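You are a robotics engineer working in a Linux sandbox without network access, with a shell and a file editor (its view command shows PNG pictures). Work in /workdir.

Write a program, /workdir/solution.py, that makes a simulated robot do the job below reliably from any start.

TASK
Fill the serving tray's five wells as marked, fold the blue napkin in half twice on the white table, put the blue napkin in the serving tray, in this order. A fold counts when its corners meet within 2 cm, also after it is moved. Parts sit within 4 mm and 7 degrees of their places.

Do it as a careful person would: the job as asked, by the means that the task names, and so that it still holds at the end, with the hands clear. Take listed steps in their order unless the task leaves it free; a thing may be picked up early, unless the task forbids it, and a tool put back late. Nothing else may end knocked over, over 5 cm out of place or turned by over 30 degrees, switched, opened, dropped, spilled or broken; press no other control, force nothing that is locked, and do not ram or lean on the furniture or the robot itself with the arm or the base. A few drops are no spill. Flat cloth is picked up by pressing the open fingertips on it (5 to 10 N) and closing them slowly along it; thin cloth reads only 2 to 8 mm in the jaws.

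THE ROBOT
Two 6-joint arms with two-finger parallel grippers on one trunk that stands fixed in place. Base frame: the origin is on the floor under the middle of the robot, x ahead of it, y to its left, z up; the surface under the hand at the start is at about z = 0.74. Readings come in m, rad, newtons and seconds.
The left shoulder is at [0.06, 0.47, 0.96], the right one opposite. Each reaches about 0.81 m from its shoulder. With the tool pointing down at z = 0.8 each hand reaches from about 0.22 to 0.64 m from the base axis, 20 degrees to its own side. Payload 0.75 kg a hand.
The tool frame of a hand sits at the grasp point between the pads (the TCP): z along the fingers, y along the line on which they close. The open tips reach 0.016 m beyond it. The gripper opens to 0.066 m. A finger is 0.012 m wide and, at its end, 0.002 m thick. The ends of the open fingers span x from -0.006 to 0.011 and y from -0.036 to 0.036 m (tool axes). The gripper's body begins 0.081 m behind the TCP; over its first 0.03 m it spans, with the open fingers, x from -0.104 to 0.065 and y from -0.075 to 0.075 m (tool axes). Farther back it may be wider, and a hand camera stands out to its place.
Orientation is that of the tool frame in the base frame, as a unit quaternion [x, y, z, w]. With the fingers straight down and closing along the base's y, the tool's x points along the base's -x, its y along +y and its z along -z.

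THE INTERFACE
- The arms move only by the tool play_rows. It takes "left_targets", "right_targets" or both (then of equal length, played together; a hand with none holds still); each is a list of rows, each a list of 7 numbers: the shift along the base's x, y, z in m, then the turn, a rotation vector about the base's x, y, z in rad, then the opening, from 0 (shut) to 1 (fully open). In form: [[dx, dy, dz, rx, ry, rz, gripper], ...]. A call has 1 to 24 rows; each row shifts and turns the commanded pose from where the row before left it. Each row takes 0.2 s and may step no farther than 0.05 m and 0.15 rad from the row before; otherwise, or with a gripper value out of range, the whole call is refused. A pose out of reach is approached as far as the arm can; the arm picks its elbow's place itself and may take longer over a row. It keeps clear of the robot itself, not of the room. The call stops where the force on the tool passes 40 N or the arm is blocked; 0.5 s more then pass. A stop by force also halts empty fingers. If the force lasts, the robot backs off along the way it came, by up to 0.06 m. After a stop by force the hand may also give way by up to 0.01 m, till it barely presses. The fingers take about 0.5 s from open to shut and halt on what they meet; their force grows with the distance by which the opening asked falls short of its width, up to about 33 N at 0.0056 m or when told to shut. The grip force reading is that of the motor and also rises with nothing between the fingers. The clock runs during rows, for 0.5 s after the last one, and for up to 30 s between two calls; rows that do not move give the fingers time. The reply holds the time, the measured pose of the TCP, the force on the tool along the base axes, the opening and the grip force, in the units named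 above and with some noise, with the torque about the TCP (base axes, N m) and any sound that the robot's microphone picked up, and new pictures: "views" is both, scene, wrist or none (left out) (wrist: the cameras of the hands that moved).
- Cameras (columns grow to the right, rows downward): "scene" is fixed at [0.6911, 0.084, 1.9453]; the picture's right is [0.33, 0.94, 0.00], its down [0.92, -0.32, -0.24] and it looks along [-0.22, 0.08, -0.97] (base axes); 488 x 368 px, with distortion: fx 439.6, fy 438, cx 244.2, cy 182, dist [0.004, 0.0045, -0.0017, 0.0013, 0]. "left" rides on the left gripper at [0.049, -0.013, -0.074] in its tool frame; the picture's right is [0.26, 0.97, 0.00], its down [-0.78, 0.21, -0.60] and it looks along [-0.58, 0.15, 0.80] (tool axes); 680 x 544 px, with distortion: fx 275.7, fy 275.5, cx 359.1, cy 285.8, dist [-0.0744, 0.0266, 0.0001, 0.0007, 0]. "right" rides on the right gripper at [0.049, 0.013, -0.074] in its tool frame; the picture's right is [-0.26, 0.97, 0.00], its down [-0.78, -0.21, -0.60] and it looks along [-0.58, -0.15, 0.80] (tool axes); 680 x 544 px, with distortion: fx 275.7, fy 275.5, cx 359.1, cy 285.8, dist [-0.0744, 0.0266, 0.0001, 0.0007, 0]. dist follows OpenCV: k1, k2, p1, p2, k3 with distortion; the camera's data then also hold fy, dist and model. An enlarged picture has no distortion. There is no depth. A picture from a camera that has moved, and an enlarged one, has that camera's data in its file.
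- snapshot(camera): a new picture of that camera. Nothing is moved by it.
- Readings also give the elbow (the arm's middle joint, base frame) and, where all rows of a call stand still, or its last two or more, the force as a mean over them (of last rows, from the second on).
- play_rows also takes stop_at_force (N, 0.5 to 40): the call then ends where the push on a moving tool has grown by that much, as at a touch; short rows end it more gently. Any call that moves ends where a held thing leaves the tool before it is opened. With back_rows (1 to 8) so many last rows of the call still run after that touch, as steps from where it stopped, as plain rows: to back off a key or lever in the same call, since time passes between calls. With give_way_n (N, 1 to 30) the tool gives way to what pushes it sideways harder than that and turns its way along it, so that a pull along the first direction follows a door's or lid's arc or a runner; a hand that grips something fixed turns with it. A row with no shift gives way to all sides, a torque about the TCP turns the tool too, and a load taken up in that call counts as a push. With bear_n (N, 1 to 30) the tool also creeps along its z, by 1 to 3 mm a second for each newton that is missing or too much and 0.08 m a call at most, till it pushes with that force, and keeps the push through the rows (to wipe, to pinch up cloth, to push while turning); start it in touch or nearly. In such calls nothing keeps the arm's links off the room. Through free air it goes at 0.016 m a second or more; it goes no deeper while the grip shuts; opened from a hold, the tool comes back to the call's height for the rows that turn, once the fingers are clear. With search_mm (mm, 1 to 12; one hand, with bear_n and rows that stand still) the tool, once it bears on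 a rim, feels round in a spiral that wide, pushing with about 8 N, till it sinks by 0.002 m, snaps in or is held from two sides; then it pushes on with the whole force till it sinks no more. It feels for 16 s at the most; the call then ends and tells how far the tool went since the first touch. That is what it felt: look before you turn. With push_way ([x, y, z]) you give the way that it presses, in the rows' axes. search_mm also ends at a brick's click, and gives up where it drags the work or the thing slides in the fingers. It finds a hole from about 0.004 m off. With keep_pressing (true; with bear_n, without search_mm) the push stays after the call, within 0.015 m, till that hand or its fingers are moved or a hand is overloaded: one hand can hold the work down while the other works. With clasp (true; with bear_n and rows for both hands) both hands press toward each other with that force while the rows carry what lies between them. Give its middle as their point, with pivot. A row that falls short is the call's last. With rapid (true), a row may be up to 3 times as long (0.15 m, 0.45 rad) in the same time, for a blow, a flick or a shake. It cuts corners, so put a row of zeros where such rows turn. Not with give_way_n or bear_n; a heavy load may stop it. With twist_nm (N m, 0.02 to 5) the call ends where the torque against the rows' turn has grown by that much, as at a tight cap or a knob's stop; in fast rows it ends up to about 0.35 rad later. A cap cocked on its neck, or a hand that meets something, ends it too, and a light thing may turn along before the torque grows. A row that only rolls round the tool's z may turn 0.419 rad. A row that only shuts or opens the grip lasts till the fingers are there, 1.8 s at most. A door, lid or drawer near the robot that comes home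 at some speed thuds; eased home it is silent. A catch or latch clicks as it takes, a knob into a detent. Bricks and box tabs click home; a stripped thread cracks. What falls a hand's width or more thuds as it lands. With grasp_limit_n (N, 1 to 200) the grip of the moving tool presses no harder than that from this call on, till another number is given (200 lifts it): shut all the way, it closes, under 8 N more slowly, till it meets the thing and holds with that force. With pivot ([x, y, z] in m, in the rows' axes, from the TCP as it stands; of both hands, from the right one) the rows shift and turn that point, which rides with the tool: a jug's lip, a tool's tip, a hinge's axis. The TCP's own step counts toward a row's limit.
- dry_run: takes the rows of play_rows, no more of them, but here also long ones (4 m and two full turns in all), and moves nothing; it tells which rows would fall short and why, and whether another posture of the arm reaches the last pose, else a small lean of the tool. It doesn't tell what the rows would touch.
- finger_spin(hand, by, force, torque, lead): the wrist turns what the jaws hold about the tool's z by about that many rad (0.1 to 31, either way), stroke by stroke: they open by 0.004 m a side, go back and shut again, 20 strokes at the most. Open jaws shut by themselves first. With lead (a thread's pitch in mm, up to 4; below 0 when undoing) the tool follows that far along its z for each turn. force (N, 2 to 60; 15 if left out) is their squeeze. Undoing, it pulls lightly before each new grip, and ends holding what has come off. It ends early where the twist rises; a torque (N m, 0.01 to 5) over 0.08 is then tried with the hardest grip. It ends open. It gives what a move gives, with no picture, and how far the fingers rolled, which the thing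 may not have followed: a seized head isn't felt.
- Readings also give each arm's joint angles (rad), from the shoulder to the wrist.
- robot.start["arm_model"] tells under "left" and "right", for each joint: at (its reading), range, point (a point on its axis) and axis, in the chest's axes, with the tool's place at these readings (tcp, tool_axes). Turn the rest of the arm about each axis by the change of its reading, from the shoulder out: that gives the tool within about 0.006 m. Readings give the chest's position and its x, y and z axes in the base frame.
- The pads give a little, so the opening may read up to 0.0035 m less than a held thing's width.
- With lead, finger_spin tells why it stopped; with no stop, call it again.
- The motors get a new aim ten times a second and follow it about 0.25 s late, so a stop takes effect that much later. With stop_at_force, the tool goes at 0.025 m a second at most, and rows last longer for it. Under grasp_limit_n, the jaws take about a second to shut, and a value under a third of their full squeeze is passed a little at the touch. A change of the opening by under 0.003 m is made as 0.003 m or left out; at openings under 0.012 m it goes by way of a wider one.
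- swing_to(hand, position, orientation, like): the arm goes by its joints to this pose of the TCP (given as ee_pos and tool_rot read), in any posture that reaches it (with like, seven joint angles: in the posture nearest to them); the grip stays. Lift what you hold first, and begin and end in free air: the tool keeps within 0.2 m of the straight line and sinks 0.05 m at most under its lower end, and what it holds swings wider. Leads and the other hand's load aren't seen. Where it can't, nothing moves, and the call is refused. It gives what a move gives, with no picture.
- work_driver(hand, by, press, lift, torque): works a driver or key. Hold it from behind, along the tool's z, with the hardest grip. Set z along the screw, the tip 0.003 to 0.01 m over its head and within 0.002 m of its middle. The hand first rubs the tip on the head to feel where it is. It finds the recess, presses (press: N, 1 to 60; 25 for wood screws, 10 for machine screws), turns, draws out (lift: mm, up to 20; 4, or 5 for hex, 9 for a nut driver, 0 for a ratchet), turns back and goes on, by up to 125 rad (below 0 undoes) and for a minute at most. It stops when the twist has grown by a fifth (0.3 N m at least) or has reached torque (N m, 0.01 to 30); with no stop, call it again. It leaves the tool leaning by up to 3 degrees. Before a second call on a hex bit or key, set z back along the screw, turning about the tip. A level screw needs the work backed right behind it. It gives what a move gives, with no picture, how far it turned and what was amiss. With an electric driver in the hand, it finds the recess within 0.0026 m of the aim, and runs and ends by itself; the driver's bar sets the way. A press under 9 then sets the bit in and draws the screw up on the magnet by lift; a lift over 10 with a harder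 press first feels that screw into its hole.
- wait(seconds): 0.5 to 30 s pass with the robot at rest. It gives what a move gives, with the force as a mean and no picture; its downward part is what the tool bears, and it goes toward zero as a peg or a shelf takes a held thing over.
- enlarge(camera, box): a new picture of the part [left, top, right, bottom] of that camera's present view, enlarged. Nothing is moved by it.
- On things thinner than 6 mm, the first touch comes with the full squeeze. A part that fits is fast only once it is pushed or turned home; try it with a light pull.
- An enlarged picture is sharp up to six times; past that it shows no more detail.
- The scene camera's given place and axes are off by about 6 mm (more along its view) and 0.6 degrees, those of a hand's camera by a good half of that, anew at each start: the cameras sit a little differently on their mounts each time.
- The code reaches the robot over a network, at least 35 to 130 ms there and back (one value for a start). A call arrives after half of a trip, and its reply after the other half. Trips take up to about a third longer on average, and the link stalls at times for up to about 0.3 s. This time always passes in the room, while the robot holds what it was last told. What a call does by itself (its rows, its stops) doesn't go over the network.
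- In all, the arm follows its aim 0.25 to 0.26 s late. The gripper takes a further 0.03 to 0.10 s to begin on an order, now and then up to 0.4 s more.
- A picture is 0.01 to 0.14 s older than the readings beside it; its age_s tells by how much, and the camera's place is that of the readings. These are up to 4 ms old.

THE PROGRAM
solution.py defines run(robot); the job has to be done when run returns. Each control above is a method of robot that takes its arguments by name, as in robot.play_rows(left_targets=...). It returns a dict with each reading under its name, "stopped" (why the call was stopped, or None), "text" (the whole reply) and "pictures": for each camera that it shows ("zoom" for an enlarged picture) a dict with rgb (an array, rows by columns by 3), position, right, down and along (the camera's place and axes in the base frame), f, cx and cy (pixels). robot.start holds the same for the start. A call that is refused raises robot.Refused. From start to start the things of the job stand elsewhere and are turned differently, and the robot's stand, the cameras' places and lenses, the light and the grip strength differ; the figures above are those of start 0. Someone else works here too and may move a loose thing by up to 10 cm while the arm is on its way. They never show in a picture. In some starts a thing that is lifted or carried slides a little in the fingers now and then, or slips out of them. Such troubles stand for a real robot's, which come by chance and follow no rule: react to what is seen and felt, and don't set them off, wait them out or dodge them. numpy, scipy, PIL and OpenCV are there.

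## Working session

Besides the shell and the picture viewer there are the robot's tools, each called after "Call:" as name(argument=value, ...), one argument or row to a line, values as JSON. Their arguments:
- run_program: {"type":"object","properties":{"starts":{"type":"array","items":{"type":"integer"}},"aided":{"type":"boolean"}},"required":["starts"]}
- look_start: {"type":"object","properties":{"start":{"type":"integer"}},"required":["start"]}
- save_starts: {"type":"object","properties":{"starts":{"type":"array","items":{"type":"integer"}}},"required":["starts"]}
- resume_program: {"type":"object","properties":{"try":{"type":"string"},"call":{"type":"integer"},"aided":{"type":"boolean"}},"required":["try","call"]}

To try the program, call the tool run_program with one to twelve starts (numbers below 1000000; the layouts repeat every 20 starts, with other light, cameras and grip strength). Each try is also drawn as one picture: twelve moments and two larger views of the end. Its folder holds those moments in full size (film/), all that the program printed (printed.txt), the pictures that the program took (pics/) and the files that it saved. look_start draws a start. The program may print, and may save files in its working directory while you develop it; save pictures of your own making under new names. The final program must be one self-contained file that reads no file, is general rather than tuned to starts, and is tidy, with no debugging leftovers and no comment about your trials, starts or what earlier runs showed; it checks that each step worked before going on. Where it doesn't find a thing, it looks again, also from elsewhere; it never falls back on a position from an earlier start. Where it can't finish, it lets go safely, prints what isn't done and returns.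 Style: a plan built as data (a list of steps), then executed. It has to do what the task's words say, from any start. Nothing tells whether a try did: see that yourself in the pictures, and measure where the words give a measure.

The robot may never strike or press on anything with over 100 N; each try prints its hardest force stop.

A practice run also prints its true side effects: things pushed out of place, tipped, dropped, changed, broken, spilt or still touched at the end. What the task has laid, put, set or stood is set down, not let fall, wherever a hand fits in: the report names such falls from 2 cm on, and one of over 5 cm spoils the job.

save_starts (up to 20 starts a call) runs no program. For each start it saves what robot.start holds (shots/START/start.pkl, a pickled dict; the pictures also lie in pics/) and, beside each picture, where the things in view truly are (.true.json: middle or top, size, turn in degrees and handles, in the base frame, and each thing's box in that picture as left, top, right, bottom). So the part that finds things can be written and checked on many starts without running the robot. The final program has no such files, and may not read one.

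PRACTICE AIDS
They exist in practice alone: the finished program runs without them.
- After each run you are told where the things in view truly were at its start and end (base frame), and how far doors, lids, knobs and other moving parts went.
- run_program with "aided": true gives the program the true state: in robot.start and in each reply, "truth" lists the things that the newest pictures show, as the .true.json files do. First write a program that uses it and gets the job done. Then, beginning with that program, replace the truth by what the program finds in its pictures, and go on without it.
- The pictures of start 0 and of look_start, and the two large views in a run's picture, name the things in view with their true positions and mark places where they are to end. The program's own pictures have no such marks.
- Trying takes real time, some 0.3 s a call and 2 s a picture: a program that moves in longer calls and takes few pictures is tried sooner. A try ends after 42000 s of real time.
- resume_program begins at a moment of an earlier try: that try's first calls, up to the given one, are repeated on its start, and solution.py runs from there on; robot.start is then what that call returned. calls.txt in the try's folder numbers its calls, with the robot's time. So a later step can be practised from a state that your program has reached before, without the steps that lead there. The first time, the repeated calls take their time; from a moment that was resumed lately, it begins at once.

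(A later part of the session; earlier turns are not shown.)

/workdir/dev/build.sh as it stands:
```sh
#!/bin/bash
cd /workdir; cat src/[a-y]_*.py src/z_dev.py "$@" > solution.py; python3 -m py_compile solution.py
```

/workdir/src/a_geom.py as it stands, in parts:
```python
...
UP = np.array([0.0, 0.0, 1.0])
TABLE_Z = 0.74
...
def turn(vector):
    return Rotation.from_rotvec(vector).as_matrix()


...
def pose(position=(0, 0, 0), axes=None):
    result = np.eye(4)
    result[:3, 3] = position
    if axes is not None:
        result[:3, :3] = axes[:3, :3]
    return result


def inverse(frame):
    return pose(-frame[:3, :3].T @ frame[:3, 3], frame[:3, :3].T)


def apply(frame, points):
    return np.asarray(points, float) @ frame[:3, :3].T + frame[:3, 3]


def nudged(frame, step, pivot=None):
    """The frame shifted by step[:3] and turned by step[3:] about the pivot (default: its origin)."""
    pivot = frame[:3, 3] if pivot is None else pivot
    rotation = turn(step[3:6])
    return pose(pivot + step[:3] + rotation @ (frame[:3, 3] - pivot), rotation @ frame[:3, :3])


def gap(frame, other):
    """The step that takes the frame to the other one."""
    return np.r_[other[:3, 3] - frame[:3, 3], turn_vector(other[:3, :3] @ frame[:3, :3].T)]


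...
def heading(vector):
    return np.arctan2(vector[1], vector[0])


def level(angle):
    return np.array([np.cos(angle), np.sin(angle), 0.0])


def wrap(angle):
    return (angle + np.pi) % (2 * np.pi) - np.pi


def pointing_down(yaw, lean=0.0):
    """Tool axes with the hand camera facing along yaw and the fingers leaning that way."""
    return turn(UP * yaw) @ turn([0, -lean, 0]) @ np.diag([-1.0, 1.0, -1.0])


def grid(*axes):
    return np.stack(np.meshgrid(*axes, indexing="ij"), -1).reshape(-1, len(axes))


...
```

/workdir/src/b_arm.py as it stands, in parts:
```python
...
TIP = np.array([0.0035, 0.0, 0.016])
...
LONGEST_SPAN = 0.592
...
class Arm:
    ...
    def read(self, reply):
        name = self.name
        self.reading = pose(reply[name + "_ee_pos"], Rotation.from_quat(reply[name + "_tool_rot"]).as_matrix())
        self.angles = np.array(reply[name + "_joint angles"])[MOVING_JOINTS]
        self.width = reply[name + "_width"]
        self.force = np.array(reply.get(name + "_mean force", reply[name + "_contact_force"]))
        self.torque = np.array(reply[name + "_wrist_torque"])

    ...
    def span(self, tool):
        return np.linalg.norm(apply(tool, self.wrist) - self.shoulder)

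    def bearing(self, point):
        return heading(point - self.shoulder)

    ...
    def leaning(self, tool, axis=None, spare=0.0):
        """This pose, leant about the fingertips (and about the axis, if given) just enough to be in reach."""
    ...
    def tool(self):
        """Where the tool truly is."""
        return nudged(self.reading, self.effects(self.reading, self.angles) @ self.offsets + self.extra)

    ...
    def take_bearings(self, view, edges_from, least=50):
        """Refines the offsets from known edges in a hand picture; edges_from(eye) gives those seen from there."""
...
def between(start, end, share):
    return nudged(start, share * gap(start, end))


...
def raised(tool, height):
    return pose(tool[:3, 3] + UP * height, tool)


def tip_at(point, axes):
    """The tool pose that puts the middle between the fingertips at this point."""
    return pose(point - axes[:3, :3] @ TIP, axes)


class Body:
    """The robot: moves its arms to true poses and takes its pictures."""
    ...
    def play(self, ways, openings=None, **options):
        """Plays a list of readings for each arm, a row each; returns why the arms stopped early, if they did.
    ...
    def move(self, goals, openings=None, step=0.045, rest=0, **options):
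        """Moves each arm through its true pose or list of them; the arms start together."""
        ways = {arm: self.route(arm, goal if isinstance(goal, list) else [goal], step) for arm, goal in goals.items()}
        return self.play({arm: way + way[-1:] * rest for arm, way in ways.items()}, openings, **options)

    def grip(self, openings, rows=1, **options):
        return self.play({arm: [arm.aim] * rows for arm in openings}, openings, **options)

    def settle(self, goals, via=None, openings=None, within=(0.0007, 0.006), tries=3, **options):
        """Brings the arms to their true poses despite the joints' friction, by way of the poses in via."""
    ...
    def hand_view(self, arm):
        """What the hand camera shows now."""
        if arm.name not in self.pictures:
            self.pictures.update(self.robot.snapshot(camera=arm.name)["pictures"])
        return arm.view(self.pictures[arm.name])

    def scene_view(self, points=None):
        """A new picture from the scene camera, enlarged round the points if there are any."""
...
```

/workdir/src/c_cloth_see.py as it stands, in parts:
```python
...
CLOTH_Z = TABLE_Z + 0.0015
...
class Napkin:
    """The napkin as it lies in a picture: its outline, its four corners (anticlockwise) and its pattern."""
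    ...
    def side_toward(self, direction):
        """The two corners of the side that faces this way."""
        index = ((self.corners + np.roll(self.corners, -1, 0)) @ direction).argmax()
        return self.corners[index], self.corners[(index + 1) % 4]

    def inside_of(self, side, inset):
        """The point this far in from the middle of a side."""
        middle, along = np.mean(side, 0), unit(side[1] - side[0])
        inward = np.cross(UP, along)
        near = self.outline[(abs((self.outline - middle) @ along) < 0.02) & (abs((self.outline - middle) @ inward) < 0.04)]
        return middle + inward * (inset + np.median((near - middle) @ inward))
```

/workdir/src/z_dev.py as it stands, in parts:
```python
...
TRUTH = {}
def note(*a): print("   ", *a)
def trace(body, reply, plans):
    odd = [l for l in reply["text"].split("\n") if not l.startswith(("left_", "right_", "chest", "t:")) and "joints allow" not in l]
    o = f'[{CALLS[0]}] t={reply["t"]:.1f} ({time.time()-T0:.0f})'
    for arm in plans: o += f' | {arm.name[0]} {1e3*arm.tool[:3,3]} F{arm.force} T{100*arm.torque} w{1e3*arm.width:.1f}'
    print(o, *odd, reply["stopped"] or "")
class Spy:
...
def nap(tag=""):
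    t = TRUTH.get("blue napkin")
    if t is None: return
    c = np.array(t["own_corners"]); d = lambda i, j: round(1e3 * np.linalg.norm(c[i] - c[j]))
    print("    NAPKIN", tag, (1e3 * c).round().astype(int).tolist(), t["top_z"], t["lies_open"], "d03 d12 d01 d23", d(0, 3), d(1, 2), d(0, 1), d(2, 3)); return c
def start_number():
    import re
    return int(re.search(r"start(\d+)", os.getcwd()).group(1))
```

View /workdir/dev/t.png

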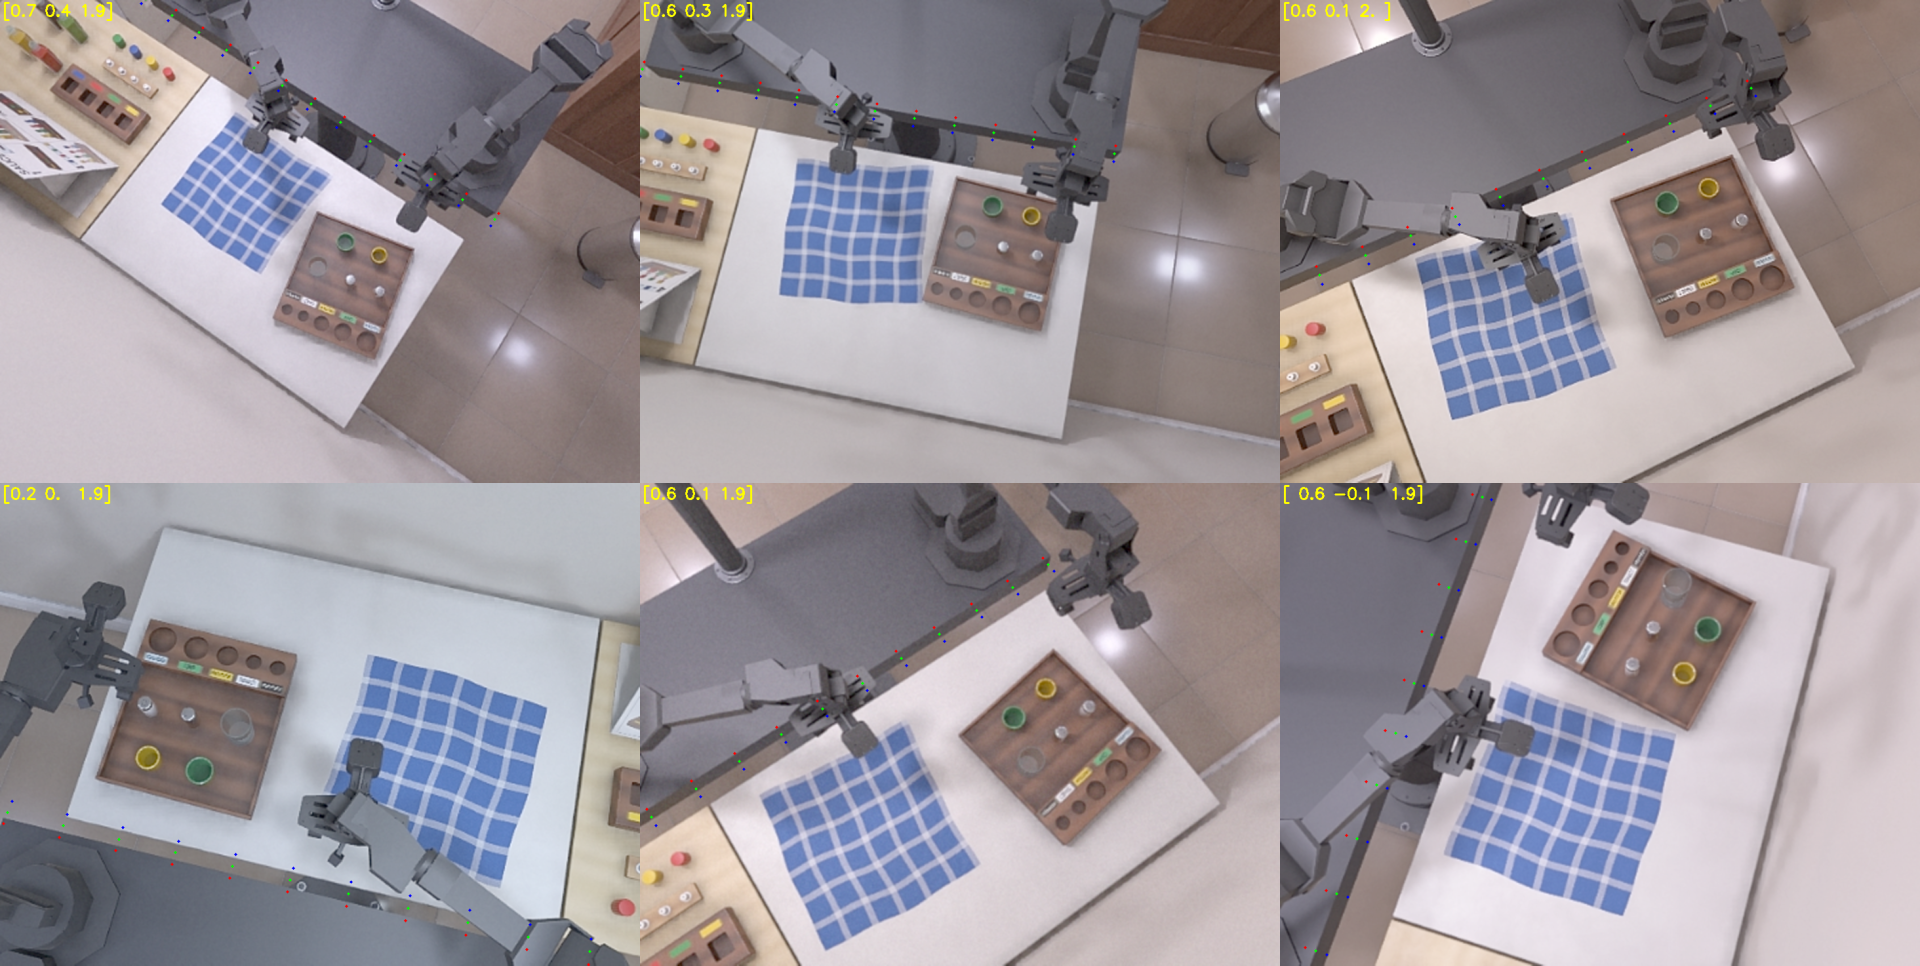

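```bash
cd /workdir; python3 - <<'EOF'
p='/workdir/src/z_dev.py';s=open(p).read()
s=s.replace('def note(*a): print("   ", *a)','''LOG = open("log.txt", "w") if "runs" in os.getcwd() else None
def say(*a): print(*a, file=LOG, flush=True)
def note(*a): say("   ", *a)''')
s=s.replace("    print(o, *odd","    say(o, *odd").replace('    print("    NAPKIN"','    say("    NAPKIN"')
s=s.replace('"d03 d12 d01 d23", d(0, 3), d(1, 2), d(0, 1), d(2, 3))','"d03 d12 d01 d23 d02 d13", d(0, 3), d(1, 2), d(0, 1), d(2, 3), d(0, 2), d(1, 3))')
open(p,'w').write(s)
EOF
cat > dev/e2.py <<'EOF'


PARK = {"left": pose([0.24, 0.56, 1.0], pointing_down(0.0)), "right": pose([0.24, -0.50, 1.0], pointing_down(0.0))}
def table_points(low=(0.24, -0.34), high=(0.72, 0.24)):
    return grid([low[0], high[0]], [low[1], high[1]], [TABLE_Z])
def park(body, arms):
    body.move({a: [raised(a.tool, max(0, 0.93 - a.tool[2, 3])), PARK[a.name]] for a in arms}, step=0.049)
def look(body, tag, height=CLOTH_Z):
    n = Napkin(body.scene_view(table_points()), height); nap(tag)
    note("seen", (1e3 * n.corners[:, :2]).round().tolist(), 1e3 * n.sides, round(n.area / 0.131, 3)); return n
def pinch(body, napkin, spots, opening, force, tilt, hover=0.012, via=None):
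    body.move({a: (via or {}).get(a, []) + [raised(t, 0.08)] for a, t in spots.items()}, {a: opening for a in spots}, rest=1, views="wrist")
    for a in spots: a.take_bearings(body.hand_view(a), lambda eye: napkin.edges)
    goals = {}
    for a, t in spots.items():
        out = level(a.bearing(t[:3, 3]))
        goals[a] = nudged(t, np.r_[UP * hover - 0.002 * out, np.radians(tilt) * np.cross(UP, out)], apply(t, TIP))
    body.settle(goals, within=(0.0015, 0.006), tries=3)
    body.grip({a: opening for a in spots}, rows=10, bear_n=force, views="wrist")
    for a, t in spots.items():
        e = gap(t, a.tool); note("pressed", a.name, 1e3 * e[:3], np.degrees(t[:3, :3].T @ e[3:]))
    widths = list(np.linspace(opening, 0.013, 7)[1:]) + [0.0] * 4
    body.play({a: [raised(a.aim, 1e-4 * ((i + 1) % 2)) for i in range(len(widths))] for a in spots}, {a: widths for a in spots}, bear_n=force, views="wrist")
    for a, t in spots.items():
        e = gap(t, a.tool); note("closed", a.name, 1e3 * e[:3], np.degrees(t[:3, :3].T @ e[3:]), "WIDTH", round(a.width * 1e3, 1))
    body.move({a: raised(a.tool, 0.04) for a in spots}, step=0.02, rest=1, views="wrist")
    for a in spots: a.aim = a.reading
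    return all(a.width > 0.0012 for a in spots)
def carry(body, spots, origin, end, length, roll, extra=0.03, over=0.0):
    rel = {a: inverse(origin) @ t for a, t in spots.items()}
    def at(frame): return {a: a.leaning(frame @ rel[a]) for a in spots}
    def go(frames, step, **k):
        poses = [at(f) for f in frames]; body.move({a: [p[a] for p in poses] for a in spots}, step=step, **k)
    def back(d, h, r=0.0): return end @ pose([-d, 0, h], turn([0, r, 0]))
    run = 1.15 * length + extra
    top = raised(origin, length + 0.012 + over); start = back(run, length + 0.012 + over)
    go([raised(origin, 0.1), top] + [between(top, start, k / 4) for k in range(1, 5)], 0.025, rest=2, views="both"); nap("hanging")
    go([back(run - 0.01, length - 0.012), back(run / 2, length / 2), back(extra, 0.022, roll), back(0, 0.012, roll)], 0.02, rest=1)
    for a in spots: a.aim = a.reading
    go([back(0, 0.014, roll)], 0.02, rest=1, views="both"); nap("laid")
    for a in spots: a.aim = a.reading
    body.grip({a: 0.014 for a in spots})
    go([back(-0.022, 0.018, roll), back(-0.03, 0.05, roll / 2), back(-0.02, 0.1)], 0.015, views="wrist")
def flat(point, yaw): return pose([point[0], point[1], TABLE_Z], turn(UP * yaw))
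def run(robot):
    s = start_number(); body = Body(Spy(robot)); L, R = body.left, body.right
    opening, force, tilt, mode2, mode3 = [(0.045, 5, 0.9, "one64", "fold-across"), (0.045, 5, 1.3, "two", "fold-across"), (0.05, 4, 0.9, "one45", "open-along"), (0.045, 7, 1.3, "two", "open-along"),
        (0.035, 5, 1.0, "one64", "corner"), (0.05, 5, 1.0, "two", "corner"), (0.045, 5, 1.0, "one45", "fold-along"), (0.045, 5, 1.7, "two", "fold-along"),
        (0.045, 3, 0.8, "one64", "open-across"), (0.045, 5, 1.1, "two", "open-across"), (0.045, 5, 1.1, "two", "corner-across"), (0.04, 5, 1.0, "one64", "corner-across")][s % 20]
    say("VARIANT", opening, force, tilt, mode2, mode3)
    park(body, (L, R)); n = look(body, "start")
    pts = {L: n.inside_of(n.side_toward(level(np.pi / 2)), 0.018), R: n.inside_of(n.side_toward(level(-np.pi / 2)), 0.018)}
    across = heading(pts[R] - pts[L]); spots = {}
    for a, yaw in ((L, across), (R, across + np.pi)):
        t = tip_at(pts[a], pointing_down(yaw)); spots[a] = a.leaning(t, t[:3, 1], 0.008)
    if not pinch(body, n, spots, opening, force, tilt): return say("FAILED pinch 1")
    carry(body, spots, flat((pts[L] + pts[R]) / 2, across - np.pi / 2), flat((0.335, -0.075), np.pi), 0.181 - opening / 2, np.radians(15))
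    park(body, (L, R)); n = look(body, "fold1", TABLE_Z + 0.0025)
    near, far = n.inside_of(n.side_toward(level(np.pi)), 0.014), n.inside_of(n.side_toward(level(0)), 0.014)
    yaw = heading(far - near); mid = (near + far) / 2
    if mode2 == "two":
        o2 = 0.05
        spots = {L: tip_at(near, pointing_down(yaw + np.pi, -np.radians(15))), R: tip_at(far, pointing_down(yaw, -np.radians(4)))}
        via = {L: [pose([0.30, 0.2, 0.98], pointing_down(-1.8))]}
        note("spans", L.span(spots[L]), R.span(spots[R]))
        if not pinch(body, n, spots, o2, force, tilt, via=via): return say("FAILED pinch 2")
        carry(body, spots, flat(mid, yaw - np.pi / 2), flat((0.335, 0.0), np.pi), 0.181 - o2 / 2, np.radians(15)); lead = np.pi
        body.move({L: pose([0.30, 0.2, 0.98], pointing_down(0.6)), R: pose([0.30, -0.25, 0.98], pointing_down(-0.6))})
        park(body, (L, R))
    else:
        o2 = 0.064 if mode2 == "one64" else 0.045
        spots = {R: tip_at(mid, pointing_down(yaw))}
        if not pinch(body, n, spots, o2, force, tilt): return say("FAILED pinch 2")
        carry(body, spots, flat(mid, yaw + np.pi / 2), flat((0.39, 0.07), np.pi / 2), 0.181 - o2 / 2, np.radians(25)); lead = np.pi / 2
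        park(body, (R,))
    n = look(body, "fold2", TABLE_Z + 0.0045)
    fold_side, open_side = n.side_toward(level(lead)), n.side_toward(level(lead + np.pi))
    o3 = 0.05; length = 0.165
    if mode3.startswith("corner"):
        c = np.array(TRUTH["blue napkin"]["own_corners"]).mean(0); corner = n.corners[np.linalg.norm(n.corners - c, axis=1).argmin()]
        out = heading(corner - n.middle); point = corner - level(out) * (0.04 if mode3 == "corner" else 0.022); length = 0.22
        yaw = out if mode3 == "corner" else out + np.pi / 2
    else:
        side = fold_side if mode3.startswith("fold") else open_side
        out = heading(side[1] - side[0]) - np.pi / 2; point = n.inside_of(side, 0.018)
        yaw = out if mode3.endswith("along") else out + np.pi / 2
    b = L.bearing(point); yaw = yaw if abs(wrap(yaw - b)) < np.pi / 2 else yaw + np.pi
    t = tip_at(point, pointing_down(yaw)); spots = {L: L.leaning(t, t[:3, 1], 0.008)}; note("span", L.span(spots[L]), np.degrees(np.arccos(-spots[L][2, 2])))
    if L.span(spots[L]) > LONGEST_SPAN or spots[L][2, 2] > -0.8:
        arm = R; b = R.bearing(point); yaw = yaw if abs(wrap(yaw - b)) < np.pi / 2 else yaw + np.pi
        t = tip_at(point, pointing_down(yaw)); spots = {R: R.leaning(t, t[:3, 1], 0.008)}; note("with the right hand", R.span(spots[R]))
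    if not pinch(body, n, spots, o3, force, tilt): return say("FAILED pinch 3")
    go = wrap(out); end = np.array([0.42, -0.02 if L in spots else -0.1, 0]) + 0.09 * level(go)
    carry(body, spots, flat(point, out), flat(end, go), length, 0.0, extra=0.0, over=0.05)
    park(body, spots); look(body, "moved", TABLE_Z + 0.0045)
EOF
dev/build.sh dev/e2.py
```

```text
(no output)
```

Call:
run_program(
  starts=[0,1,2,3,4,5,6,7,8,9,10,11],
  aided=true,
)

```text
start 0: the program ran to its end; ended at 100 s after 36 calls; force stops 0; side effects: none; picture: runs/008_start0/film.png
truly, at the start (base frame, m): serving tray middle [0.568, 0.34, 0.756], turned 86.0 degrees; juice glass middle [0.585, 0.424, 0.786], turned 86.0 degrees; green dip pot middle [0.676, 0.372, 0.769], turned 86.0 degrees; yellow butter pot middle [0.668, 0.272, 0.767], turned 86.0 degrees; white salt shaker middle [0.571, 0.245, 0.773], turned 86.0 degrees; black pepper shaker middle [0.578, 0.329, 0.773], turned 86.0 degrees; blue napkin middle [0.445, -0.02, 0.74], its own corners [[0.261, 0.169, 0.741], [0.259, -0.194, 0.741], [0.62, -0.203, 0.741], [0.622, 0.161, 0.741]], 100% lying open; white table top [0.52, 0.13, 0.74], turned -90.0 degrees; serving tray top [0.61, 0.337, 0.746], turned 86.0 degrees
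truly, at the end (base frame, m): serving tray middle [0.568, 0.34, 0.756], turned 86.0 degrees; juice glass middle [0.585, 0.424, 0.786], turned 86.0 degrees; green dip pot middle [0.676, 0.372, 0.769], turned 86.0 degrees; yellow butter pot middle [0.668, 0.272, 0.767], turned 86.0 degrees; white salt shaker middle [0.571, 0.245, 0.773], turned 86.0 degrees; black pepper shaker middle [0.578, 0.329, 0.773], turned 86.0 degrees; blue napkin middle [0.408, 0.028, 0.746], its own corners [[0.502, -0.019, 0.741], [0.497, -0.046, 0.744], [0.486, -0.06, 0.741], [0.49, -0.043, 0.742]], 27% lying open; white table top [0.52, 0.13, 0.74], turned -90.0 degrees; serving tray top [0.61, 0.337, 0.746], turned 86.0 degrees

start 1: the program ran to its end; ended at 65 s after 23 calls; force stops 0; side effects: tt napkin is still touched; picture: runs/008_start1/film.png
truly, at the start (base frame, m): serving tray middle [0.503, 0.396, 0.756], turned -98.0 degrees; juice glass middle [0.481, 0.313, 0.786], turned -98.0 degrees; green dip pot middle [0.393, 0.371, 0.769], turned -98.0 degrees; yellow butter pot middle [0.407, 0.47, 0.767], turned -98.0 degrees; white salt shaker middle [0.506, 0.492, 0.773], turned -98.0 degrees; black pepper shaker middle [0.494, 0.407, 0.773], turned -98.0 degrees; blue napkin middle [0.485, -0.081, 0.74], its own corners [[0.329, 0.131, 0.741], [0.28, -0.227, 0.741], [0.633, -0.286, 0.741], [0.685, 0.074, 0.741]], 100% lying open; white table top [0.52, 0.13, 0.74], turned -90.0 degrees; serving tray top [0.462, 0.402, 0.746], turned -98.0 degrees
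truly, at the end (base frame, m): serving tray middle [0.503, 0.396, 0.756], turned -98.0 degrees; juice glass middle [0.481, 0.313, 0.786], turned -98.0 degrees; green dip pot middle [0.393, 0.371, 0.769], turned -98.0 degrees; yellow butter pot middle [0.407, 0.47, 0.767], turned -98.0 degrees; white salt shaker middle [0.506, 0.492, 0.773], turned -98.0 degrees; black pepper shaker middle [0.494, 0.407, 0.773], turned -98.0 degrees; blue napkin middle [0.416, -0.061, 0.743], its own corners [[0.52, 0.108, 0.741], [0.483, -0.23, 0.741], [0.493, -0.231, 0.741], [0.528, 0.088, 0.741]], 49% lying open; white table top [0.52, 0.13, 0.74], turned -90.0 degrees; serving tray top [0.462, 0.402, 0.746], turned -98.0 degrees

start 2: the program ran to its end; ended at 97 s after 35 calls; force stops 0; side effects: none; picture: runs/008_start2/film.png
truly, at the start (base frame, m): serving tray middle [0.565, 0.343, 0.756], turned -88.0 degrees; juice glass middle [0.557, 0.258, 0.786], turned -88.0 degrees; green dip pot middle [0.461, 0.3, 0.769], turned -88.0 degrees; yellow butter pot middle [0.458, 0.4, 0.767], turned -88.0 degrees; white salt shaker middle [0.552, 0.438, 0.773], turned -88.0 degrees; black pepper shaker middle [0.554, 0.353, 0.773], turned -88.0 degrees; blue napkin middle [0.442, -0.074, 0.74], its own corners [[0.27, 0.125, 0.741], [0.247, -0.237, 0.741], [0.606, -0.266, 0.741], [0.628, 0.096, 0.741]], 100% lying open; white table top [0.52, 0.13, 0.74], turned -90.0 degrees; serving tray top [0.523, 0.342, 0.746], turned -88.0 degrees
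truly, at the end (base frame, m): serving tray middle [0.565, 0.343, 0.756], turned -88.0 degrees; juice glass middle [0.557, 0.258, 0.786], turned -88.0 degrees; green dip pot middle [0.461, 0.3, 0.769], turned -88.0 degrees; yellow butter pot middle [0.458, 0.4, 0.767], turned -88.0 degrees; white salt shaker middle [0.552, 0.438, 0.773], turned -88.0 degrees; black pepper shaker middle [0.554, 0.353, 0.773], turned -88.0 degrees; blue napkin middle [0.405, -0.01, 0.75], its own corners [[0.406, 0.117, 0.741], [0.531, -0.153, 0.743], [0.459, -0.074, 0.741], [0.477, -0.057, 0.741]], 31% lying open; white table top [0.52, 0.13, 0.74], turned -90.0 degrees; serving tray top [0.523, 0.342, 0.746], turned -88.0 degrees; white dripper middle [0.355, -0.453, 0.76], turned 0.0 degrees; red screw cap middle [0.28, -0.428, 0.757], turned 0.0 degrees; white dripper middle [0.355, -0.501, 0.76], turned 0.0 degrees; sauce caddy middle [0.475, -0.535, 0.758], turned -90.0 degrees; dripper stand middle [0.355, -0.525, 0.748], turned -90.0 degrees; yellow screw cap middle [0.28, -0.493, 0.757], turned 0.0 degrees; white dripper middle [0.355, -0.549, 0.76], turned 0.0 degrees

start 3: the program ran to its end; ended at 54 s after 22 calls; force stops 0; side effects: tt napkin is still touched; picture: runs/008_start3/film.png
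truly, at the start (base frame, m): serving tray middle [0.558, 0.372, 0.756], turned -77.0 degrees; juice glass middle [0.567, 0.287, 0.786], turned -77.0 degrees; green dip pot middle [0.464, 0.31, 0.769], turned -77.0 degrees; yellow butter pot middle [0.442, 0.408, 0.767], turned -77.0 degrees; white salt shaker middle [0.527, 0.463, 0.773], turned -77.0 degrees; black pepper shaker middle [0.546, 0.38, 0.773], turned -77.0 degrees; blue napkin middle [0.495, -0.02, 0.74], its own corners [[0.311, 0.169, 0.741], [0.309, -0.194, 0.741], [0.67, -0.203, 0.741], [0.672, 0.161, 0.741]], 100% lying open; white table top [0.57, 0.13, 0.74], turned -90.0 degrees; serving tray top [0.517, 0.363, 0.746], turned -77.0 degrees
truly, at the end (base frame, m): serving tray middle [0.558, 0.372, 0.756], turned -77.0 degrees; juice glass middle [0.567, 0.287, 0.786], turned -77.0 degrees; green dip pot middle [0.464, 0.31, 0.769], turned -77.0 degrees; yellow butter pot middle [0.442, 0.408, 0.767], turned -77.0 degrees; white salt shaker middle [0.527, 0.463, 0.773], turned -77.0 degrees; black pepper shaker middle [0.546, 0.38, 0.773], turned -77.0 degrees; blue napkin middle [0.423, -0.066, 0.743], its own corners [[0.52, 0.105, 0.741], [0.516, -0.212, 0.741], [0.516, -0.222, 0.742], [0.526, 0.086, 0.741]], 50% lying open; white table top [0.57, 0.13, 0.74], turned -90.0 degrees; serving tray top [0.517, 0.363, 0.746], turned -77.0 degrees; red screw cap middle [0.33, -0.428, 0.757], turned 0.0 degrees; white dripper middle [0.405, -0.453, 0.76], turned 0.0 degrees; white dripper middle [0.405, -0.501, 0.76], turned 0.0 degrees; yellow screw cap middle [0.33, -0.493, 0.757], turned 0.0 degrees; dripper stand middle [0.405, -0.525, 0.748], turned -90.0 degrees; sauce caddy middle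 [0.525, -0.535, 0.758], turned -90.0 degrees

start 4: the program ran to its end; ended at 20 s after 8 calls; force stops 0; side effects: tt napkin is still touched; picture: runs/008_start4/film.png
truly, at the start (base frame, m): serving tray middle [0.465, 0.354, 0.756], turned -94.0 degrees; juice glass middle [0.45, 0.27, 0.786], turned -94.0 degrees; green dip pot middle [0.358, 0.321, 0.769], turned -94.0 degrees; yellow butter pot middle [0.364, 0.421, 0.767], turned -94.0 degrees; white salt shaker middle [0.461, 0.45, 0.773], turned -94.0 degrees; black pepper shaker middle [0.456, 0.365, 0.773], turned -94.0 degrees; blue napkin middle [0.477, -0.009, 0.74], its own corners [[0.269, 0.152, 0.741], [0.318, -0.206, 0.741], [0.675, -0.165, 0.741], [0.626, 0.194, 0.741]], 100% lying open; white table top [0.57, 0.13, 0.74], turned -90.0 degrees; serving tray top [0.424, 0.357, 0.746], turned -94.0 degrees
truly, at the end (base frame, m): serving tray middle [0.465, 0.354, 0.756], turned -94.0 degrees; juice glass middle [0.45, 0.27, 0.786], turned -94.0 degrees; green dip pot middle [0.358, 0.321, 0.769], turned -94.0 degrees; yellow butter pot middle [0.364, 0.421, 0.767], turned -94.0 degrees; white salt shaker middle [0.461, 0.45, 0.773], turned -94.0 degrees; black pepper shaker middle [0.456, 0.365, 0.773], turned -94.0 degrees; blue napkin middle [0.475, -0.022, 0.742], its own corners [[0.268, 0.135, 0.741], [0.338, -0.222, 0.741], [0.654, -0.185, 0.741], [0.625, 0.178, 0.741]], 97% lying open; white table top [0.57, 0.13, 0.74], turned -90.0 degrees; serving tray top [0.424, 0.357, 0.746], turned -94.0 degrees; white dripper middle [0.405, -0.453, 0.76], turned 0.0 degrees; red screw cap middle [0.33, -0.428, 0.757], turned 0.0 degrees; white dripper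 middle [0.405, -0.501, 0.76], turned 0.0 degrees; yellow screw cap middle [0.33, -0.493, 0.757], turned 0.0 degrees; dripper stand middle [0.405, -0.525, 0.748], turned -90.0 degrees; sauce caddy middle [0.525, -0.535, 0.758], turned -90.0 degrees; white dripper middle [0.405, -0.549, 0.76], turned 0.0 degrees

start 5: the program ran to its end; ended at 60 s after 23 calls; force stops 0; side effects: tt napkin is still touched; picture: runs/008_start5/film.png
truly, at the start (base frame, m): serving tray middle [0.476, 0.392, 0.756], turned 81.0 degrees; juice glass middle [0.499, 0.475, 0.786], turned 81.0 degrees; green dip pot middle [0.586, 0.416, 0.769], turned 81.0 degrees; yellow butter pot middle [0.57, 0.317, 0.767], turned 81.0 degrees; white salt shaker middle [0.471, 0.297, 0.773], turned 81.0 degrees; black pepper shaker middle [0.484, 0.381, 0.773], turned 81.0 degrees; blue napkin middle [0.479, -0.053, 0.74], its own corners [[0.296, 0.136, 0.741], [0.293, -0.227, 0.741], [0.653, -0.236, 0.741], [0.656, 0.127, 0.741]], 100% lying open; white table top [0.57, 0.13, 0.74], turned -90.0 degrees; serving tray top [0.517, 0.386, 0.746], turned 81.0 degrees
truly, at the end (base frame, m): serving tray middle [0.476, 0.392, 0.756], turned 81.0 degrees; juice glass middle [0.499, 0.475, 0.786], turned 81.0 degrees; green dip pot middle [0.586, 0.416, 0.769], turned 81.0 degrees; yellow butter pot middle [0.57, 0.317, 0.767], turned 81.0 degrees; white salt shaker middle [0.471, 0.297, 0.773], turned 81.0 degrees; black pepper shaker middle [0.484, 0.381, 0.773], turned 81.0 degrees; blue napkin middle [0.412, -0.086, 0.742], its own corners [[0.483, 0.107, 0.741], [0.505, -0.245, 0.741], [0.507, -0.252, 0.742], [0.506, 0.07, 0.741]], 52% lying open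; white table top [0.57, 0.13, 0.74], turned -90.0 degrees; serving tray top [0.517, 0.386, 0.746], turned 81.0 degrees; sauce caddy middle [0.525, -0.535, 0.758], turned -90.0 degrees

start 6: the program ran to its end; ended at 114 s after 44 calls; force stops 0; side effects: none; picture: runs/008_start6/film.png
truly, at the start (base frame, m): serving tray middle [0.495, 0.377, 0.756], turned -93.0 degrees; juice glass middle [0.481, 0.293, 0.786], turned -93.0 degrees; green dip pot middle [0.388, 0.342, 0.769], turned -93.0 degrees; yellow butter pot middle [0.392, 0.442, 0.767], turned -93.0 degrees; white salt shaker middle [0.489, 0.472, 0.773], turned -93.0 degrees; black pepper shaker middle [0.485, 0.387, 0.773], turned -93.0 degrees; blue napkin middle [0.468, 0.057, 0.741], its own corners [[0.271, 0.231, 0.741], [0.298, -0.131, 0.741], [0.656, -0.11, 0.741], [0.628, 0.22, 0.777]], 100% lying open; white table top [0.52, 0.18, 0.74], turned -90.0 degrees; serving tray top [0.453, 0.379, 0.746], turned -93.0 degrees; red screw cap middle [0.28, -0.378, 0.757], turned 0.0 degrees
truly, at the end (base frame, m): serving tray middle [0.495, 0.377, 0.756], turned -93.0 degrees; juice glass middle [0.481, 0.293, 0.786], turned -93.0 degrees; green dip pot middle [0.388, 0.342, 0.769], turned -93.0 degrees; yellow butter pot middle [0.392, 0.442, 0.767], turned -93.0 degrees; white salt shaker middle [0.489, 0.472, 0.773], turned -93.0 degrees; black pepper shaker middle [0.485, 0.387, 0.773], turned -93.0 degrees; blue napkin middle [0.423, -0.082, 0.752], its own corners [[0.453, -0.123, 0.741], [0.512, -0.052, 0.741], [0.438, -0.179, 0.751], [0.513, -0.143, 0.741]], 25% lying open; white table top [0.52, 0.18, 0.74], turned -90.0 degrees; serving tray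 top [0.453, 0.379, 0.746], turned -93.0 degrees; white dripper middle [0.355, -0.403, 0.76], turned 0.0 degrees; red screw cap middle [0.28, -0.378, 0.757], turned 0.0 degrees

start 7: the program ran to its end; ended at 56 s after 23 calls; force stops 0; side effects: none; picture: runs/008_start7/film.png
truly, at the start (base frame, m): serving tray middle [0.461, 0.385, 0.756], turned 177.0 degrees; juice glass middle [0.377, 0.399, 0.786], turned 177.0 degrees; green dip pot middle [0.427, 0.492, 0.769], turned 177.0 degrees; yellow butter pot middle [0.526, 0.487, 0.767], turned 177.0 degrees; white salt shaker middle [0.557, 0.39, 0.773], turned 177.0 degrees; black pepper shaker middle [0.472, 0.394, 0.773], turned 177.0 degrees; blue napkin middle [0.481, -0.078, 0.74], its own corners [[0.306, 0.119, 0.741], [0.288, -0.244, 0.741], [0.647, -0.268, 0.741], [0.665, 0.094, 0.741]], 100% lying open; white table top [0.57, 0.13, 0.74], turned -90.0 degrees; serving tray top [0.463, 0.426, 0.746], turned 177.0 degrees
truly, at the end (base frame, m): serving tray middle [0.461, 0.385, 0.756], turned 177.0 degrees; juice glass middle [0.377, 0.399, 0.786], turned 177.0 degrees; green dip pot middle [0.427, 0.492, 0.769], turned 177.0 degrees; yellow butter pot middle [0.526, 0.487, 0.767], turned 177.0 degrees; white salt shaker middle [0.557, 0.39, 0.773], turned 177.0 degrees; black pepper shaker middle [0.472, 0.394, 0.773], turned 177.0 degrees; blue napkin middle [0.417, -0.072, 0.741], its own corners [[0.499, 0.118, 0.741], [0.504, -0.243, 0.741], [0.505, -0.251, 0.742], [0.498, 0.11, 0.742]], 53% lying open; white table top [0.57, 0.13, 0.74], turned -90.0 degrees; red screw cap middle [0.33, -0.428, 0.757], turned 0.0 degrees; sauce caddy middle [0.525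, -0.535, 0.758], turned -90.0 degrees

start 8: the program ran to its end; ended at 108 s after 44 calls; force stops 0; side effects: none; picture: runs/008_start8/film.png
truly, at the start (base frame, m): serving tray middle [0.453, 0.354, 0.756], turned -94.0 degrees; juice glass middle [0.437, 0.27, 0.786], turned -94.0 degrees; green dip pot middle [0.346, 0.321, 0.769], turned -94.0 degrees; yellow butter pot middle [0.352, 0.421, 0.767], turned -94.0 degrees; white salt shaker middle [0.449, 0.45, 0.773], turned -94.0 degrees; black pepper shaker middle [0.444, 0.365, 0.773], turned -94.0 degrees; blue napkin middle [0.424, -0.084, 0.74], its own corners [[0.265, 0.126, 0.741], [0.219, -0.234, 0.741], [0.575, -0.287, 0.741], [0.621, 0.074, 0.741]], 100% lying open; white table top [0.52, 0.08, 0.74], turned -90.0 degrees; serving tray top [0.412, 0.357, 0.746], turned -94.0 degrees
truly, at the end (base frame, m): serving tray middle [0.453, 0.354, 0.756], turned -94.0 degrees; juice glass middle [0.437, 0.27, 0.786], turned -94.0 degrees; green dip pot middle [0.346, 0.321, 0.769], turned -94.0 degrees; yellow butter pot middle [0.352, 0.421, 0.767], turned -94.0 degrees; white salt shaker middle [0.449, 0.45, 0.773], turned -94.0 degrees; black pepper shaker middle [0.444, 0.365, 0.773], turned -94.0 degrees; blue napkin middle [0.427, -0.079, 0.76], its own corners [[0.497, -0.04, 0.741], [0.467, -0.224, 0.741], [0.434, -0.093, 0.765], [0.371, -0.08, 0.763]], 22% lying open; white table top [0.52, 0.08, 0.74], turned -90.0 degrees; serving tray top [0.412, 0.357, 0.746], turned -94.0 degrees; red screw cap middle [0.28, -0.478, 0.757], turned 0.0 degrees; yellow screw cap middle [0.28, -0.543, 0.757], turned 0.0 degrees; white dripper middle [0.355, -0.503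, 0.76], turned 0.0 degrees; blue screw cap middle [0.28, -0.608, 0.757], turned 0.0 degrees; white dripper middle [0.355, -0.551, 0.76], turned 0.0 degrees; white dripper middle [0.355, -0.599, 0.76], turned 0.0 degrees; dripper stand middle [0.355, -0.575, 0.748], turned -90.0 degrees

start 9: the program ran to its end; ended at 64 s after 23 calls; force stops 0; side effects: tt napkin is still touched; picture: runs/008_start9/film.png
truly, at the start (base frame, m): serving tray middle [0.446, 0.347, 0.756], turned -91.0 degrees; juice glass middle [0.434, 0.262, 0.786], turned -91.0 degrees; green dip pot middle [0.34, 0.309, 0.769], turned -91.0 degrees; yellow butter pot middle [0.342, 0.409, 0.767], turned -91.0 degrees; white salt shaker middle [0.438, 0.442, 0.773], turned -91.0 degrees; black pepper shaker middle [0.436, 0.357, 0.773], turned -91.0 degrees; blue napkin middle [0.462, -0.107, 0.74], its own corners [[0.293, 0.095, 0.741], [0.264, -0.267, 0.741], [0.623, -0.302, 0.741], [0.651, 0.06, 0.741]], 100% lying open; white table top [0.52, 0.08, 0.74], turned -90.0 degrees; serving tray top [0.405, 0.348, 0.746], turned -91.0 degrees
truly, at the end (base frame, m): serving tray middle [0.446, 0.347, 0.756], turned -91.0 degrees; juice glass middle [0.434, 0.262, 0.786], turned -91.0 degrees; green dip pot middle [0.34, 0.309, 0.769], turned -91.0 degrees; yellow butter pot middle [0.342, 0.409, 0.767], turned -91.0 degrees; white salt shaker middle [0.438, 0.442, 0.773], turned -91.0 degrees; black pepper shaker middle [0.436, 0.357, 0.773], turned -91.0 degrees; blue napkin middle [0.407, -0.062, 0.742], its own corners [[0.494, 0.122, 0.741], [0.488, -0.228, 0.741], [0.492, -0.231, 0.745], [0.517, 0.088, 0.741]], 52% lying open; white table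 top [0.52, 0.08, 0.74], turned -90.0 degrees; serving tray top [0.405, 0.348, 0.746], turned -91.0 degrees; red screw cap middle [0.28, -0.478, 0.757], turned 0.0 degrees; white dripper middle [0.355, -0.503, 0.76], turned 0.0 degrees

start 10: the program ran to its end; ended at 58 s after 23 calls; force stops 0; side effects: none; picture: runs/008_start10/film.png
truly, at the start (base frame, m): serving tray middle [0.608, 0.373, 0.756], turned -12.0 degrees; juice glass middle [0.69, 0.347, 0.786], turned -12.0 degrees; green dip pot middle [0.627, 0.263, 0.769], turned -12.0 degrees; yellow butter pot middle [0.529, 0.283, 0.767], turned -12.0 degrees; white salt shaker middle [0.513, 0.383, 0.773], turned -12.0 degrees; black pepper shaker middle [0.597, 0.366, 0.773], turned -12.0 degrees; blue napkin middle [0.506, -0.069, 0.74], its own corners [[0.336, 0.132, 0.741], [0.309, -0.229, 0.741], [0.667, -0.263, 0.741], [0.695, 0.099, 0.741]], 100% lying open; white table top [0.57, 0.13, 0.74], turned -90.0 degrees; serving tray top [0.6, 0.333, 0.746], turned -12.0 degrees
truly, at the end (base frame, m): serving tray middle [0.608, 0.373, 0.756], turned -12.0 degrees; juice glass middle [0.69, 0.347, 0.786], turned -12.0 degrees; green dip pot middle [0.627, 0.263, 0.769], turned -12.0 degrees; yellow butter pot middle [0.529, 0.283, 0.767], turned -12.0 degrees; white salt shaker middle [0.513, 0.383, 0.773], turned -12.0 degrees; black pepper shaker middle [0.597, 0.366, 0.773], turned -12.0 degrees; blue napkin middle [0.422, -0.052, 0.741], its own corners [[0.507, 0.137, 0.741], [0.505, -0.227, 0.741], [0.507, -0.234, 0.741], [0.507, 0.128, 0.742]], 53% lying open; white table top [0.57, 0.13, 0.74], turned -90.0 degrees; serving tray top [0.6, 0.333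, 0.746], turned -12.0 degrees

start 11: the program ran to its end; ended at 106 s after 44 calls; force stops 0; side effects: none; picture: runs/008_start11/film.png
truly, at the start (base frame, m): serving tray middle [0.527, 0.384, 0.756], turned 85.0 degrees; juice glass middle [0.544, 0.468, 0.786], turned 85.0 degrees; green dip pot middle [0.635, 0.415, 0.769], turned 85.0 degrees; yellow butter pot middle [0.627, 0.316, 0.767], turned 85.0 degrees; white salt shaker middle [0.529, 0.289, 0.773], turned 85.0 degrees; black pepper shaker middle [0.536, 0.373, 0.773], turned 85.0 degrees; blue napkin middle [0.467, -0.003, 0.74], its own corners [[0.259, 0.158, 0.741], [0.308, -0.202, 0.741], [0.665, -0.159, 0.741], [0.616, 0.201, 0.741]], 100% lying open; white table top [0.52, 0.18, 0.74], turned -90.0 degrees; serving tray top [0.569, 0.381, 0.746], turned 85.0 degrees
truly, at the end (base frame, m): serving tray middle [0.527, 0.384, 0.756], turned 85.0 degrees; juice glass middle [0.544, 0.468, 0.786], turned 85.0 degrees; green dip pot middle [0.635, 0.415, 0.769], turned 85.0 degrees; yellow butter pot middle [0.627, 0.316, 0.767], turned 85.0 degrees; white salt shaker middle [0.529, 0.289, 0.773], turned 85.0 degrees; black pepper shaker middle [0.536, 0.373, 0.773], turned 85.0 degrees; blue napkin middle [0.425, -0.114, 0.75], its own corners [[0.54, -0.084, 0.795], [0.399, -0.323, 0.748], [0.503, -0.02, 0.746], [0.497, -0.095, 0.741]], 36% lying open; white table top [0.52, 0.18, 0.74], turned -90.0 degrees; serving tray top [0.569, 0.381, 0.746], turned 85.0 degrees; blue screw cap middle [0.28, -0.508, 0.757], turned 0.0 degrees; green screw cap middle [0.28, -0.573, 0.757], turned 0.0 degrees; yellow screw cap middle [0.28, -0.443, 0.757],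 turned 0.0 degrees; white dripper middle [0.355, -0.499, 0.76], turned 0.0 degrees; white dripper middle [0.355, -0.547, 0.76], turned 0.0 degrees; white dripper middle [0.355, -0.451, 0.76], turned 0.0 degrees; dripper stand middle [0.355, -0.475, 0.748], turned -90.0 degrees
```

```bash
cd /workdir; for s in 0 1 2 3 4 5 6 7 8 9 10 11; do echo "== $s"; grep -E "VARIANT|closed|NAPKIN (fold|moved)|FAILED|span" runs/008_start$s/log.txt | sed -E 's/\[\[.*\]\]//; s/d03 d12 d01 d23 d02 d13/d:/' | cut -c1-120; done
```

```text
== 0
VARIANT 0.045 5 0.9 one64 fold-across
    closed left [ 3.8 -5.8  0.9] [-0.6 -0.4 -0.3] WIDTH 1.9
    closed right [4.2 4.8 1.4] [ 0.2 -0.   0.2] WIDTH 1.9
    NAPKIN fold1  0.755 0.52 d: 15 6 364 354 369 349
    closed right [3.  5.3 1.1] [-0.5 -0.4 -0.1] WIDTH 4.2
    NAPKIN fold2  0.771 0.27 d: 27 18 28 17 44 8
    span 0.5311788581730469 0.0
    closed left [-11.1  62.7 114.1] [-1.7 -1.3 -1.1] WIDTH 0.0
FAILED pinch 3
== 1
VARIANT 0.045 5 1.3 two fold-across
    closed left [ 2.7 -7.2  2.2] [-0.3  0.1 -0.3] WIDTH 2.2
    closed right [4.4 3.4 1.2] [ 0.2  0.4 -0.1] WIDTH 2.2
    NAPKIN fold1  0.755 0.54 d: 9 11 361 363 371 353
    spans 0.5874709485138855 0.6014491510331031
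    closed left [8.9 1.7 0.6] [ 0.6 -2.   0.2] WIDTH 0.6
    closed right [-11.4 -12.2   0.7] [ 0.6  1.4 -0.3] WIDTH 2.2
FAILED pinch 2
== 2
VARIANT 0.05 4 0.9 one45 open-along
    closed left [ 2.6 -4.2  1.6] [-0.4 -0.1 -0.1] WIDTH 1.8
    closed right [3.  1.3 1.4] [-0.1  0.3  0. ] WIDTH 2.4
    NAPKIN fold1  0.755 0.53 d: 9 9 363 364 372 355
    closed right [1.6 2.9 1.1] [ 0.3 -0.   0.1] WIDTH 1.8
    NAPKIN fold2  0.779 0.31 d: 187 105 296 25 198 110
    span 0.6137599208724832 56.72282171795151
    closed right [ 3.   4.  -0.5] [-0.3 -0.5 -0.2] WIDTH 2.1
FAILED pinch 3
== 3
VARIANT 0.045 7 1.3 two open-along
    closed left [ 3.6 -4.8  0. ] [-0.7 -0.2 -0.1] WIDTH 2.5
    closed right [ 4.7  2.  -0.4] [0.3 0.1 0.1] WIDTH 2.3
    NAPKIN fold1  0.755 0.54 d: 12 11 363 363 374 352
    spans 0.5844105445019204 0.5999910425225363
    closed left [ -5.8 142.3  41.6] [  5.9  -7.8 -38.3] WIDTH 0.0
    closed right [-17.2 -16.3  -0.1] [-0.3  2.2 -1.1] WIDTH 9.0
FAILED pinch 2
== 4
VARIANT 0.035 5 1.0 one64 corner
    closed left [ 3.1 -2.2  0.8] [-0.   0.2  0. ] WIDTH 0.0
    closed right [4.  1.8 1. ] [ 0.4  0.2 -0. ] WIDTH 1.7
FAILED pinch 1
== 5
VARIANT 0.05 5 1.0 two corner
    closed left [ 4.7 -3.2  1.2] [-0.7  0.1 -0.1] WIDTH 4.6
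    closed right [3.9 3.  0.8] [ 0.3  0.2 -0.2] WIDTH 3.4
    NAPKIN fold1  0.755 0.54 d: 12 10 363 361 373 351
    spans 0.5824584834493857 0.6032020002394657
    closed left [ 2.6 -4.3  2. ] [-0.6  0.6  0.8] WIDTH 37.2
    closed right [3.2 1.7 0.2] [-0.1 -0.1  0.6] WIDTH 37.6
FAILED pinch 2
== 6
VARIANT 0.045 5 1.0 one45 fold-along
    closed left [ 3.2 -3.8  2.1] [-0.2 -0.2  0.3] WIDTH 1.7
    closed right [2.1 2.  2. ] [ 0.5  0.  -0.2] WIDTH 2.6
    NAPKIN fold1  0.756 0.52 d: 8 8 363 363 371 355
    closed right [1.6 2.4 2.1] [-0.1 -0.1 -0. ] WIDTH 1.9
    NAPKIN fold2  0.783 0.28 d: 212 105 309 13 213 101
    span 0.6158090915253979 56.72282171795151
    closed right [1.1 2.8 1.5] [ 0.2 -0.3  0.2] WIDTH 2.7
    NAPKIN moved  0.778 0.25 d: 63 147 92 84 59 91
== 7
VARIANT 0.045 5 1.7 two fold-along
    closed left [ 3.2 -2.9  0.8] [ 0.   0.5 -0.2] WIDTH 2.8
    closed right [4.5 3.1 1.4] [-0.4  0.6 -0.4] WIDTH 1.6
    NAPKIN fold1  0.755 0.53 d: 8 9 362 363 371 354
    spans 0.5889249186234022 0.6044984630472348
    closed left [-22.5 192.  103.6] [  7.5  -9.3 -52.3] WIDTH 0.0
    closed right [-15.1 -15.9   1.2] [ 0.3  1.7 -0.7] WIDTH 0.0
FAILED pinch 2
== 8
VARIANT 0.045 3 0.8 one64 open-across
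    closed left [ 0.  -1.6  0.6] [-0.2 -0.1  0.1] WIDTH 1.9
    closed right [ 2.  -1.   0.5] [0.  0.6 0. ] WIDTH 1.9
    NAPKIN fold1  0.754 0.53 d: 9 8 364 363 371 356
    closed right [2.  2.6 0. ] [ 0.1 -0.4  0.3] WIDTH 8.9
    NAPKIN fold2  0.789 0.29 d: 168 165 279 35 183 146
    span 0.6632961679444422 42.97183463481174
    closed right [ 0.7  2.5 -2.1] [ 0.4  0.1 -0.4] WIDTH 4.1
    NAPKIN moved  0.803 0.22 d: 134 137 186 64 86 174
== 9
VARIANT 0.045 5 1.1 two open-across
    closed left [ 1.9 -6.2  0.8] [-0.4 -0.3 -0.1] WIDTH 3.4
    closed right [ 3.   2.5 -0.1] [0.2 0.3 0.2] WIDTH 2.8
    NAPKIN fold1  0.755 0.52 d: 8 9 363 362 370 355
    spans 0.5885892723397078 0.6044468203648804
    closed left [9.8 3.5 1.2] [ 0.2 -2.2  0.1] WIDTH 0.9
    closed right [-7.  -7.2  3.7] [-0.7  1.5 -0.9] WIDTH 3.7
FAILED pinch 2
== 10
VARIANT 0.045 5 1.1 two corner-across
    closed left [ 2.  -6.   2.5] [-0.7  0.4 -0.1] WIDTH 4.8
    closed right [5.  4.2 2.3] [ 0.4 -0.2  0.1] WIDTH 3.7
    NAPKIN fold1  0.754 0.53 d: 9 7 364 362 371 355
    spans 0.586693029543061 0.6027072251947857
    closed left [-23.4 220.8 122.9] [  8.2 -10.7 -59.6] WIDTH 0.0
    closed right [-18.7 -24.9  15.3] [0.6 0.9 0.3] WIDTH 0.0
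FAILED pinch 2
== 11
VARIANT 0.04 5 1.0 one64 corner-across
    closed left [ 2.4 -2.6 -1. ] [-0.2  0.2  0.2] WIDTH 2.6
    closed right [ 0.5  3.5 -1.9] [-0.2 -0.1 -0.6] WIDTH 1.8
    NAPKIN fold1  0.76 0.51 d: 28 2 363 363 361 365
    closed right [-0.4  5.1 -2.4] [-0.  -0.  -0.6] WIDTH 8.4
    NAPKIN fold2  0.791 0.23 d: 163 138 310 27 182 153
    span 0.6254081813352985 56.722821717951504
    closed right [ 0.   5.6 -4.4] [-0.2  0.  -0.3] WIDTH 2.0
    NAPKIN moved  0.795 0.36 d: 70 320 281 75 89 248
```

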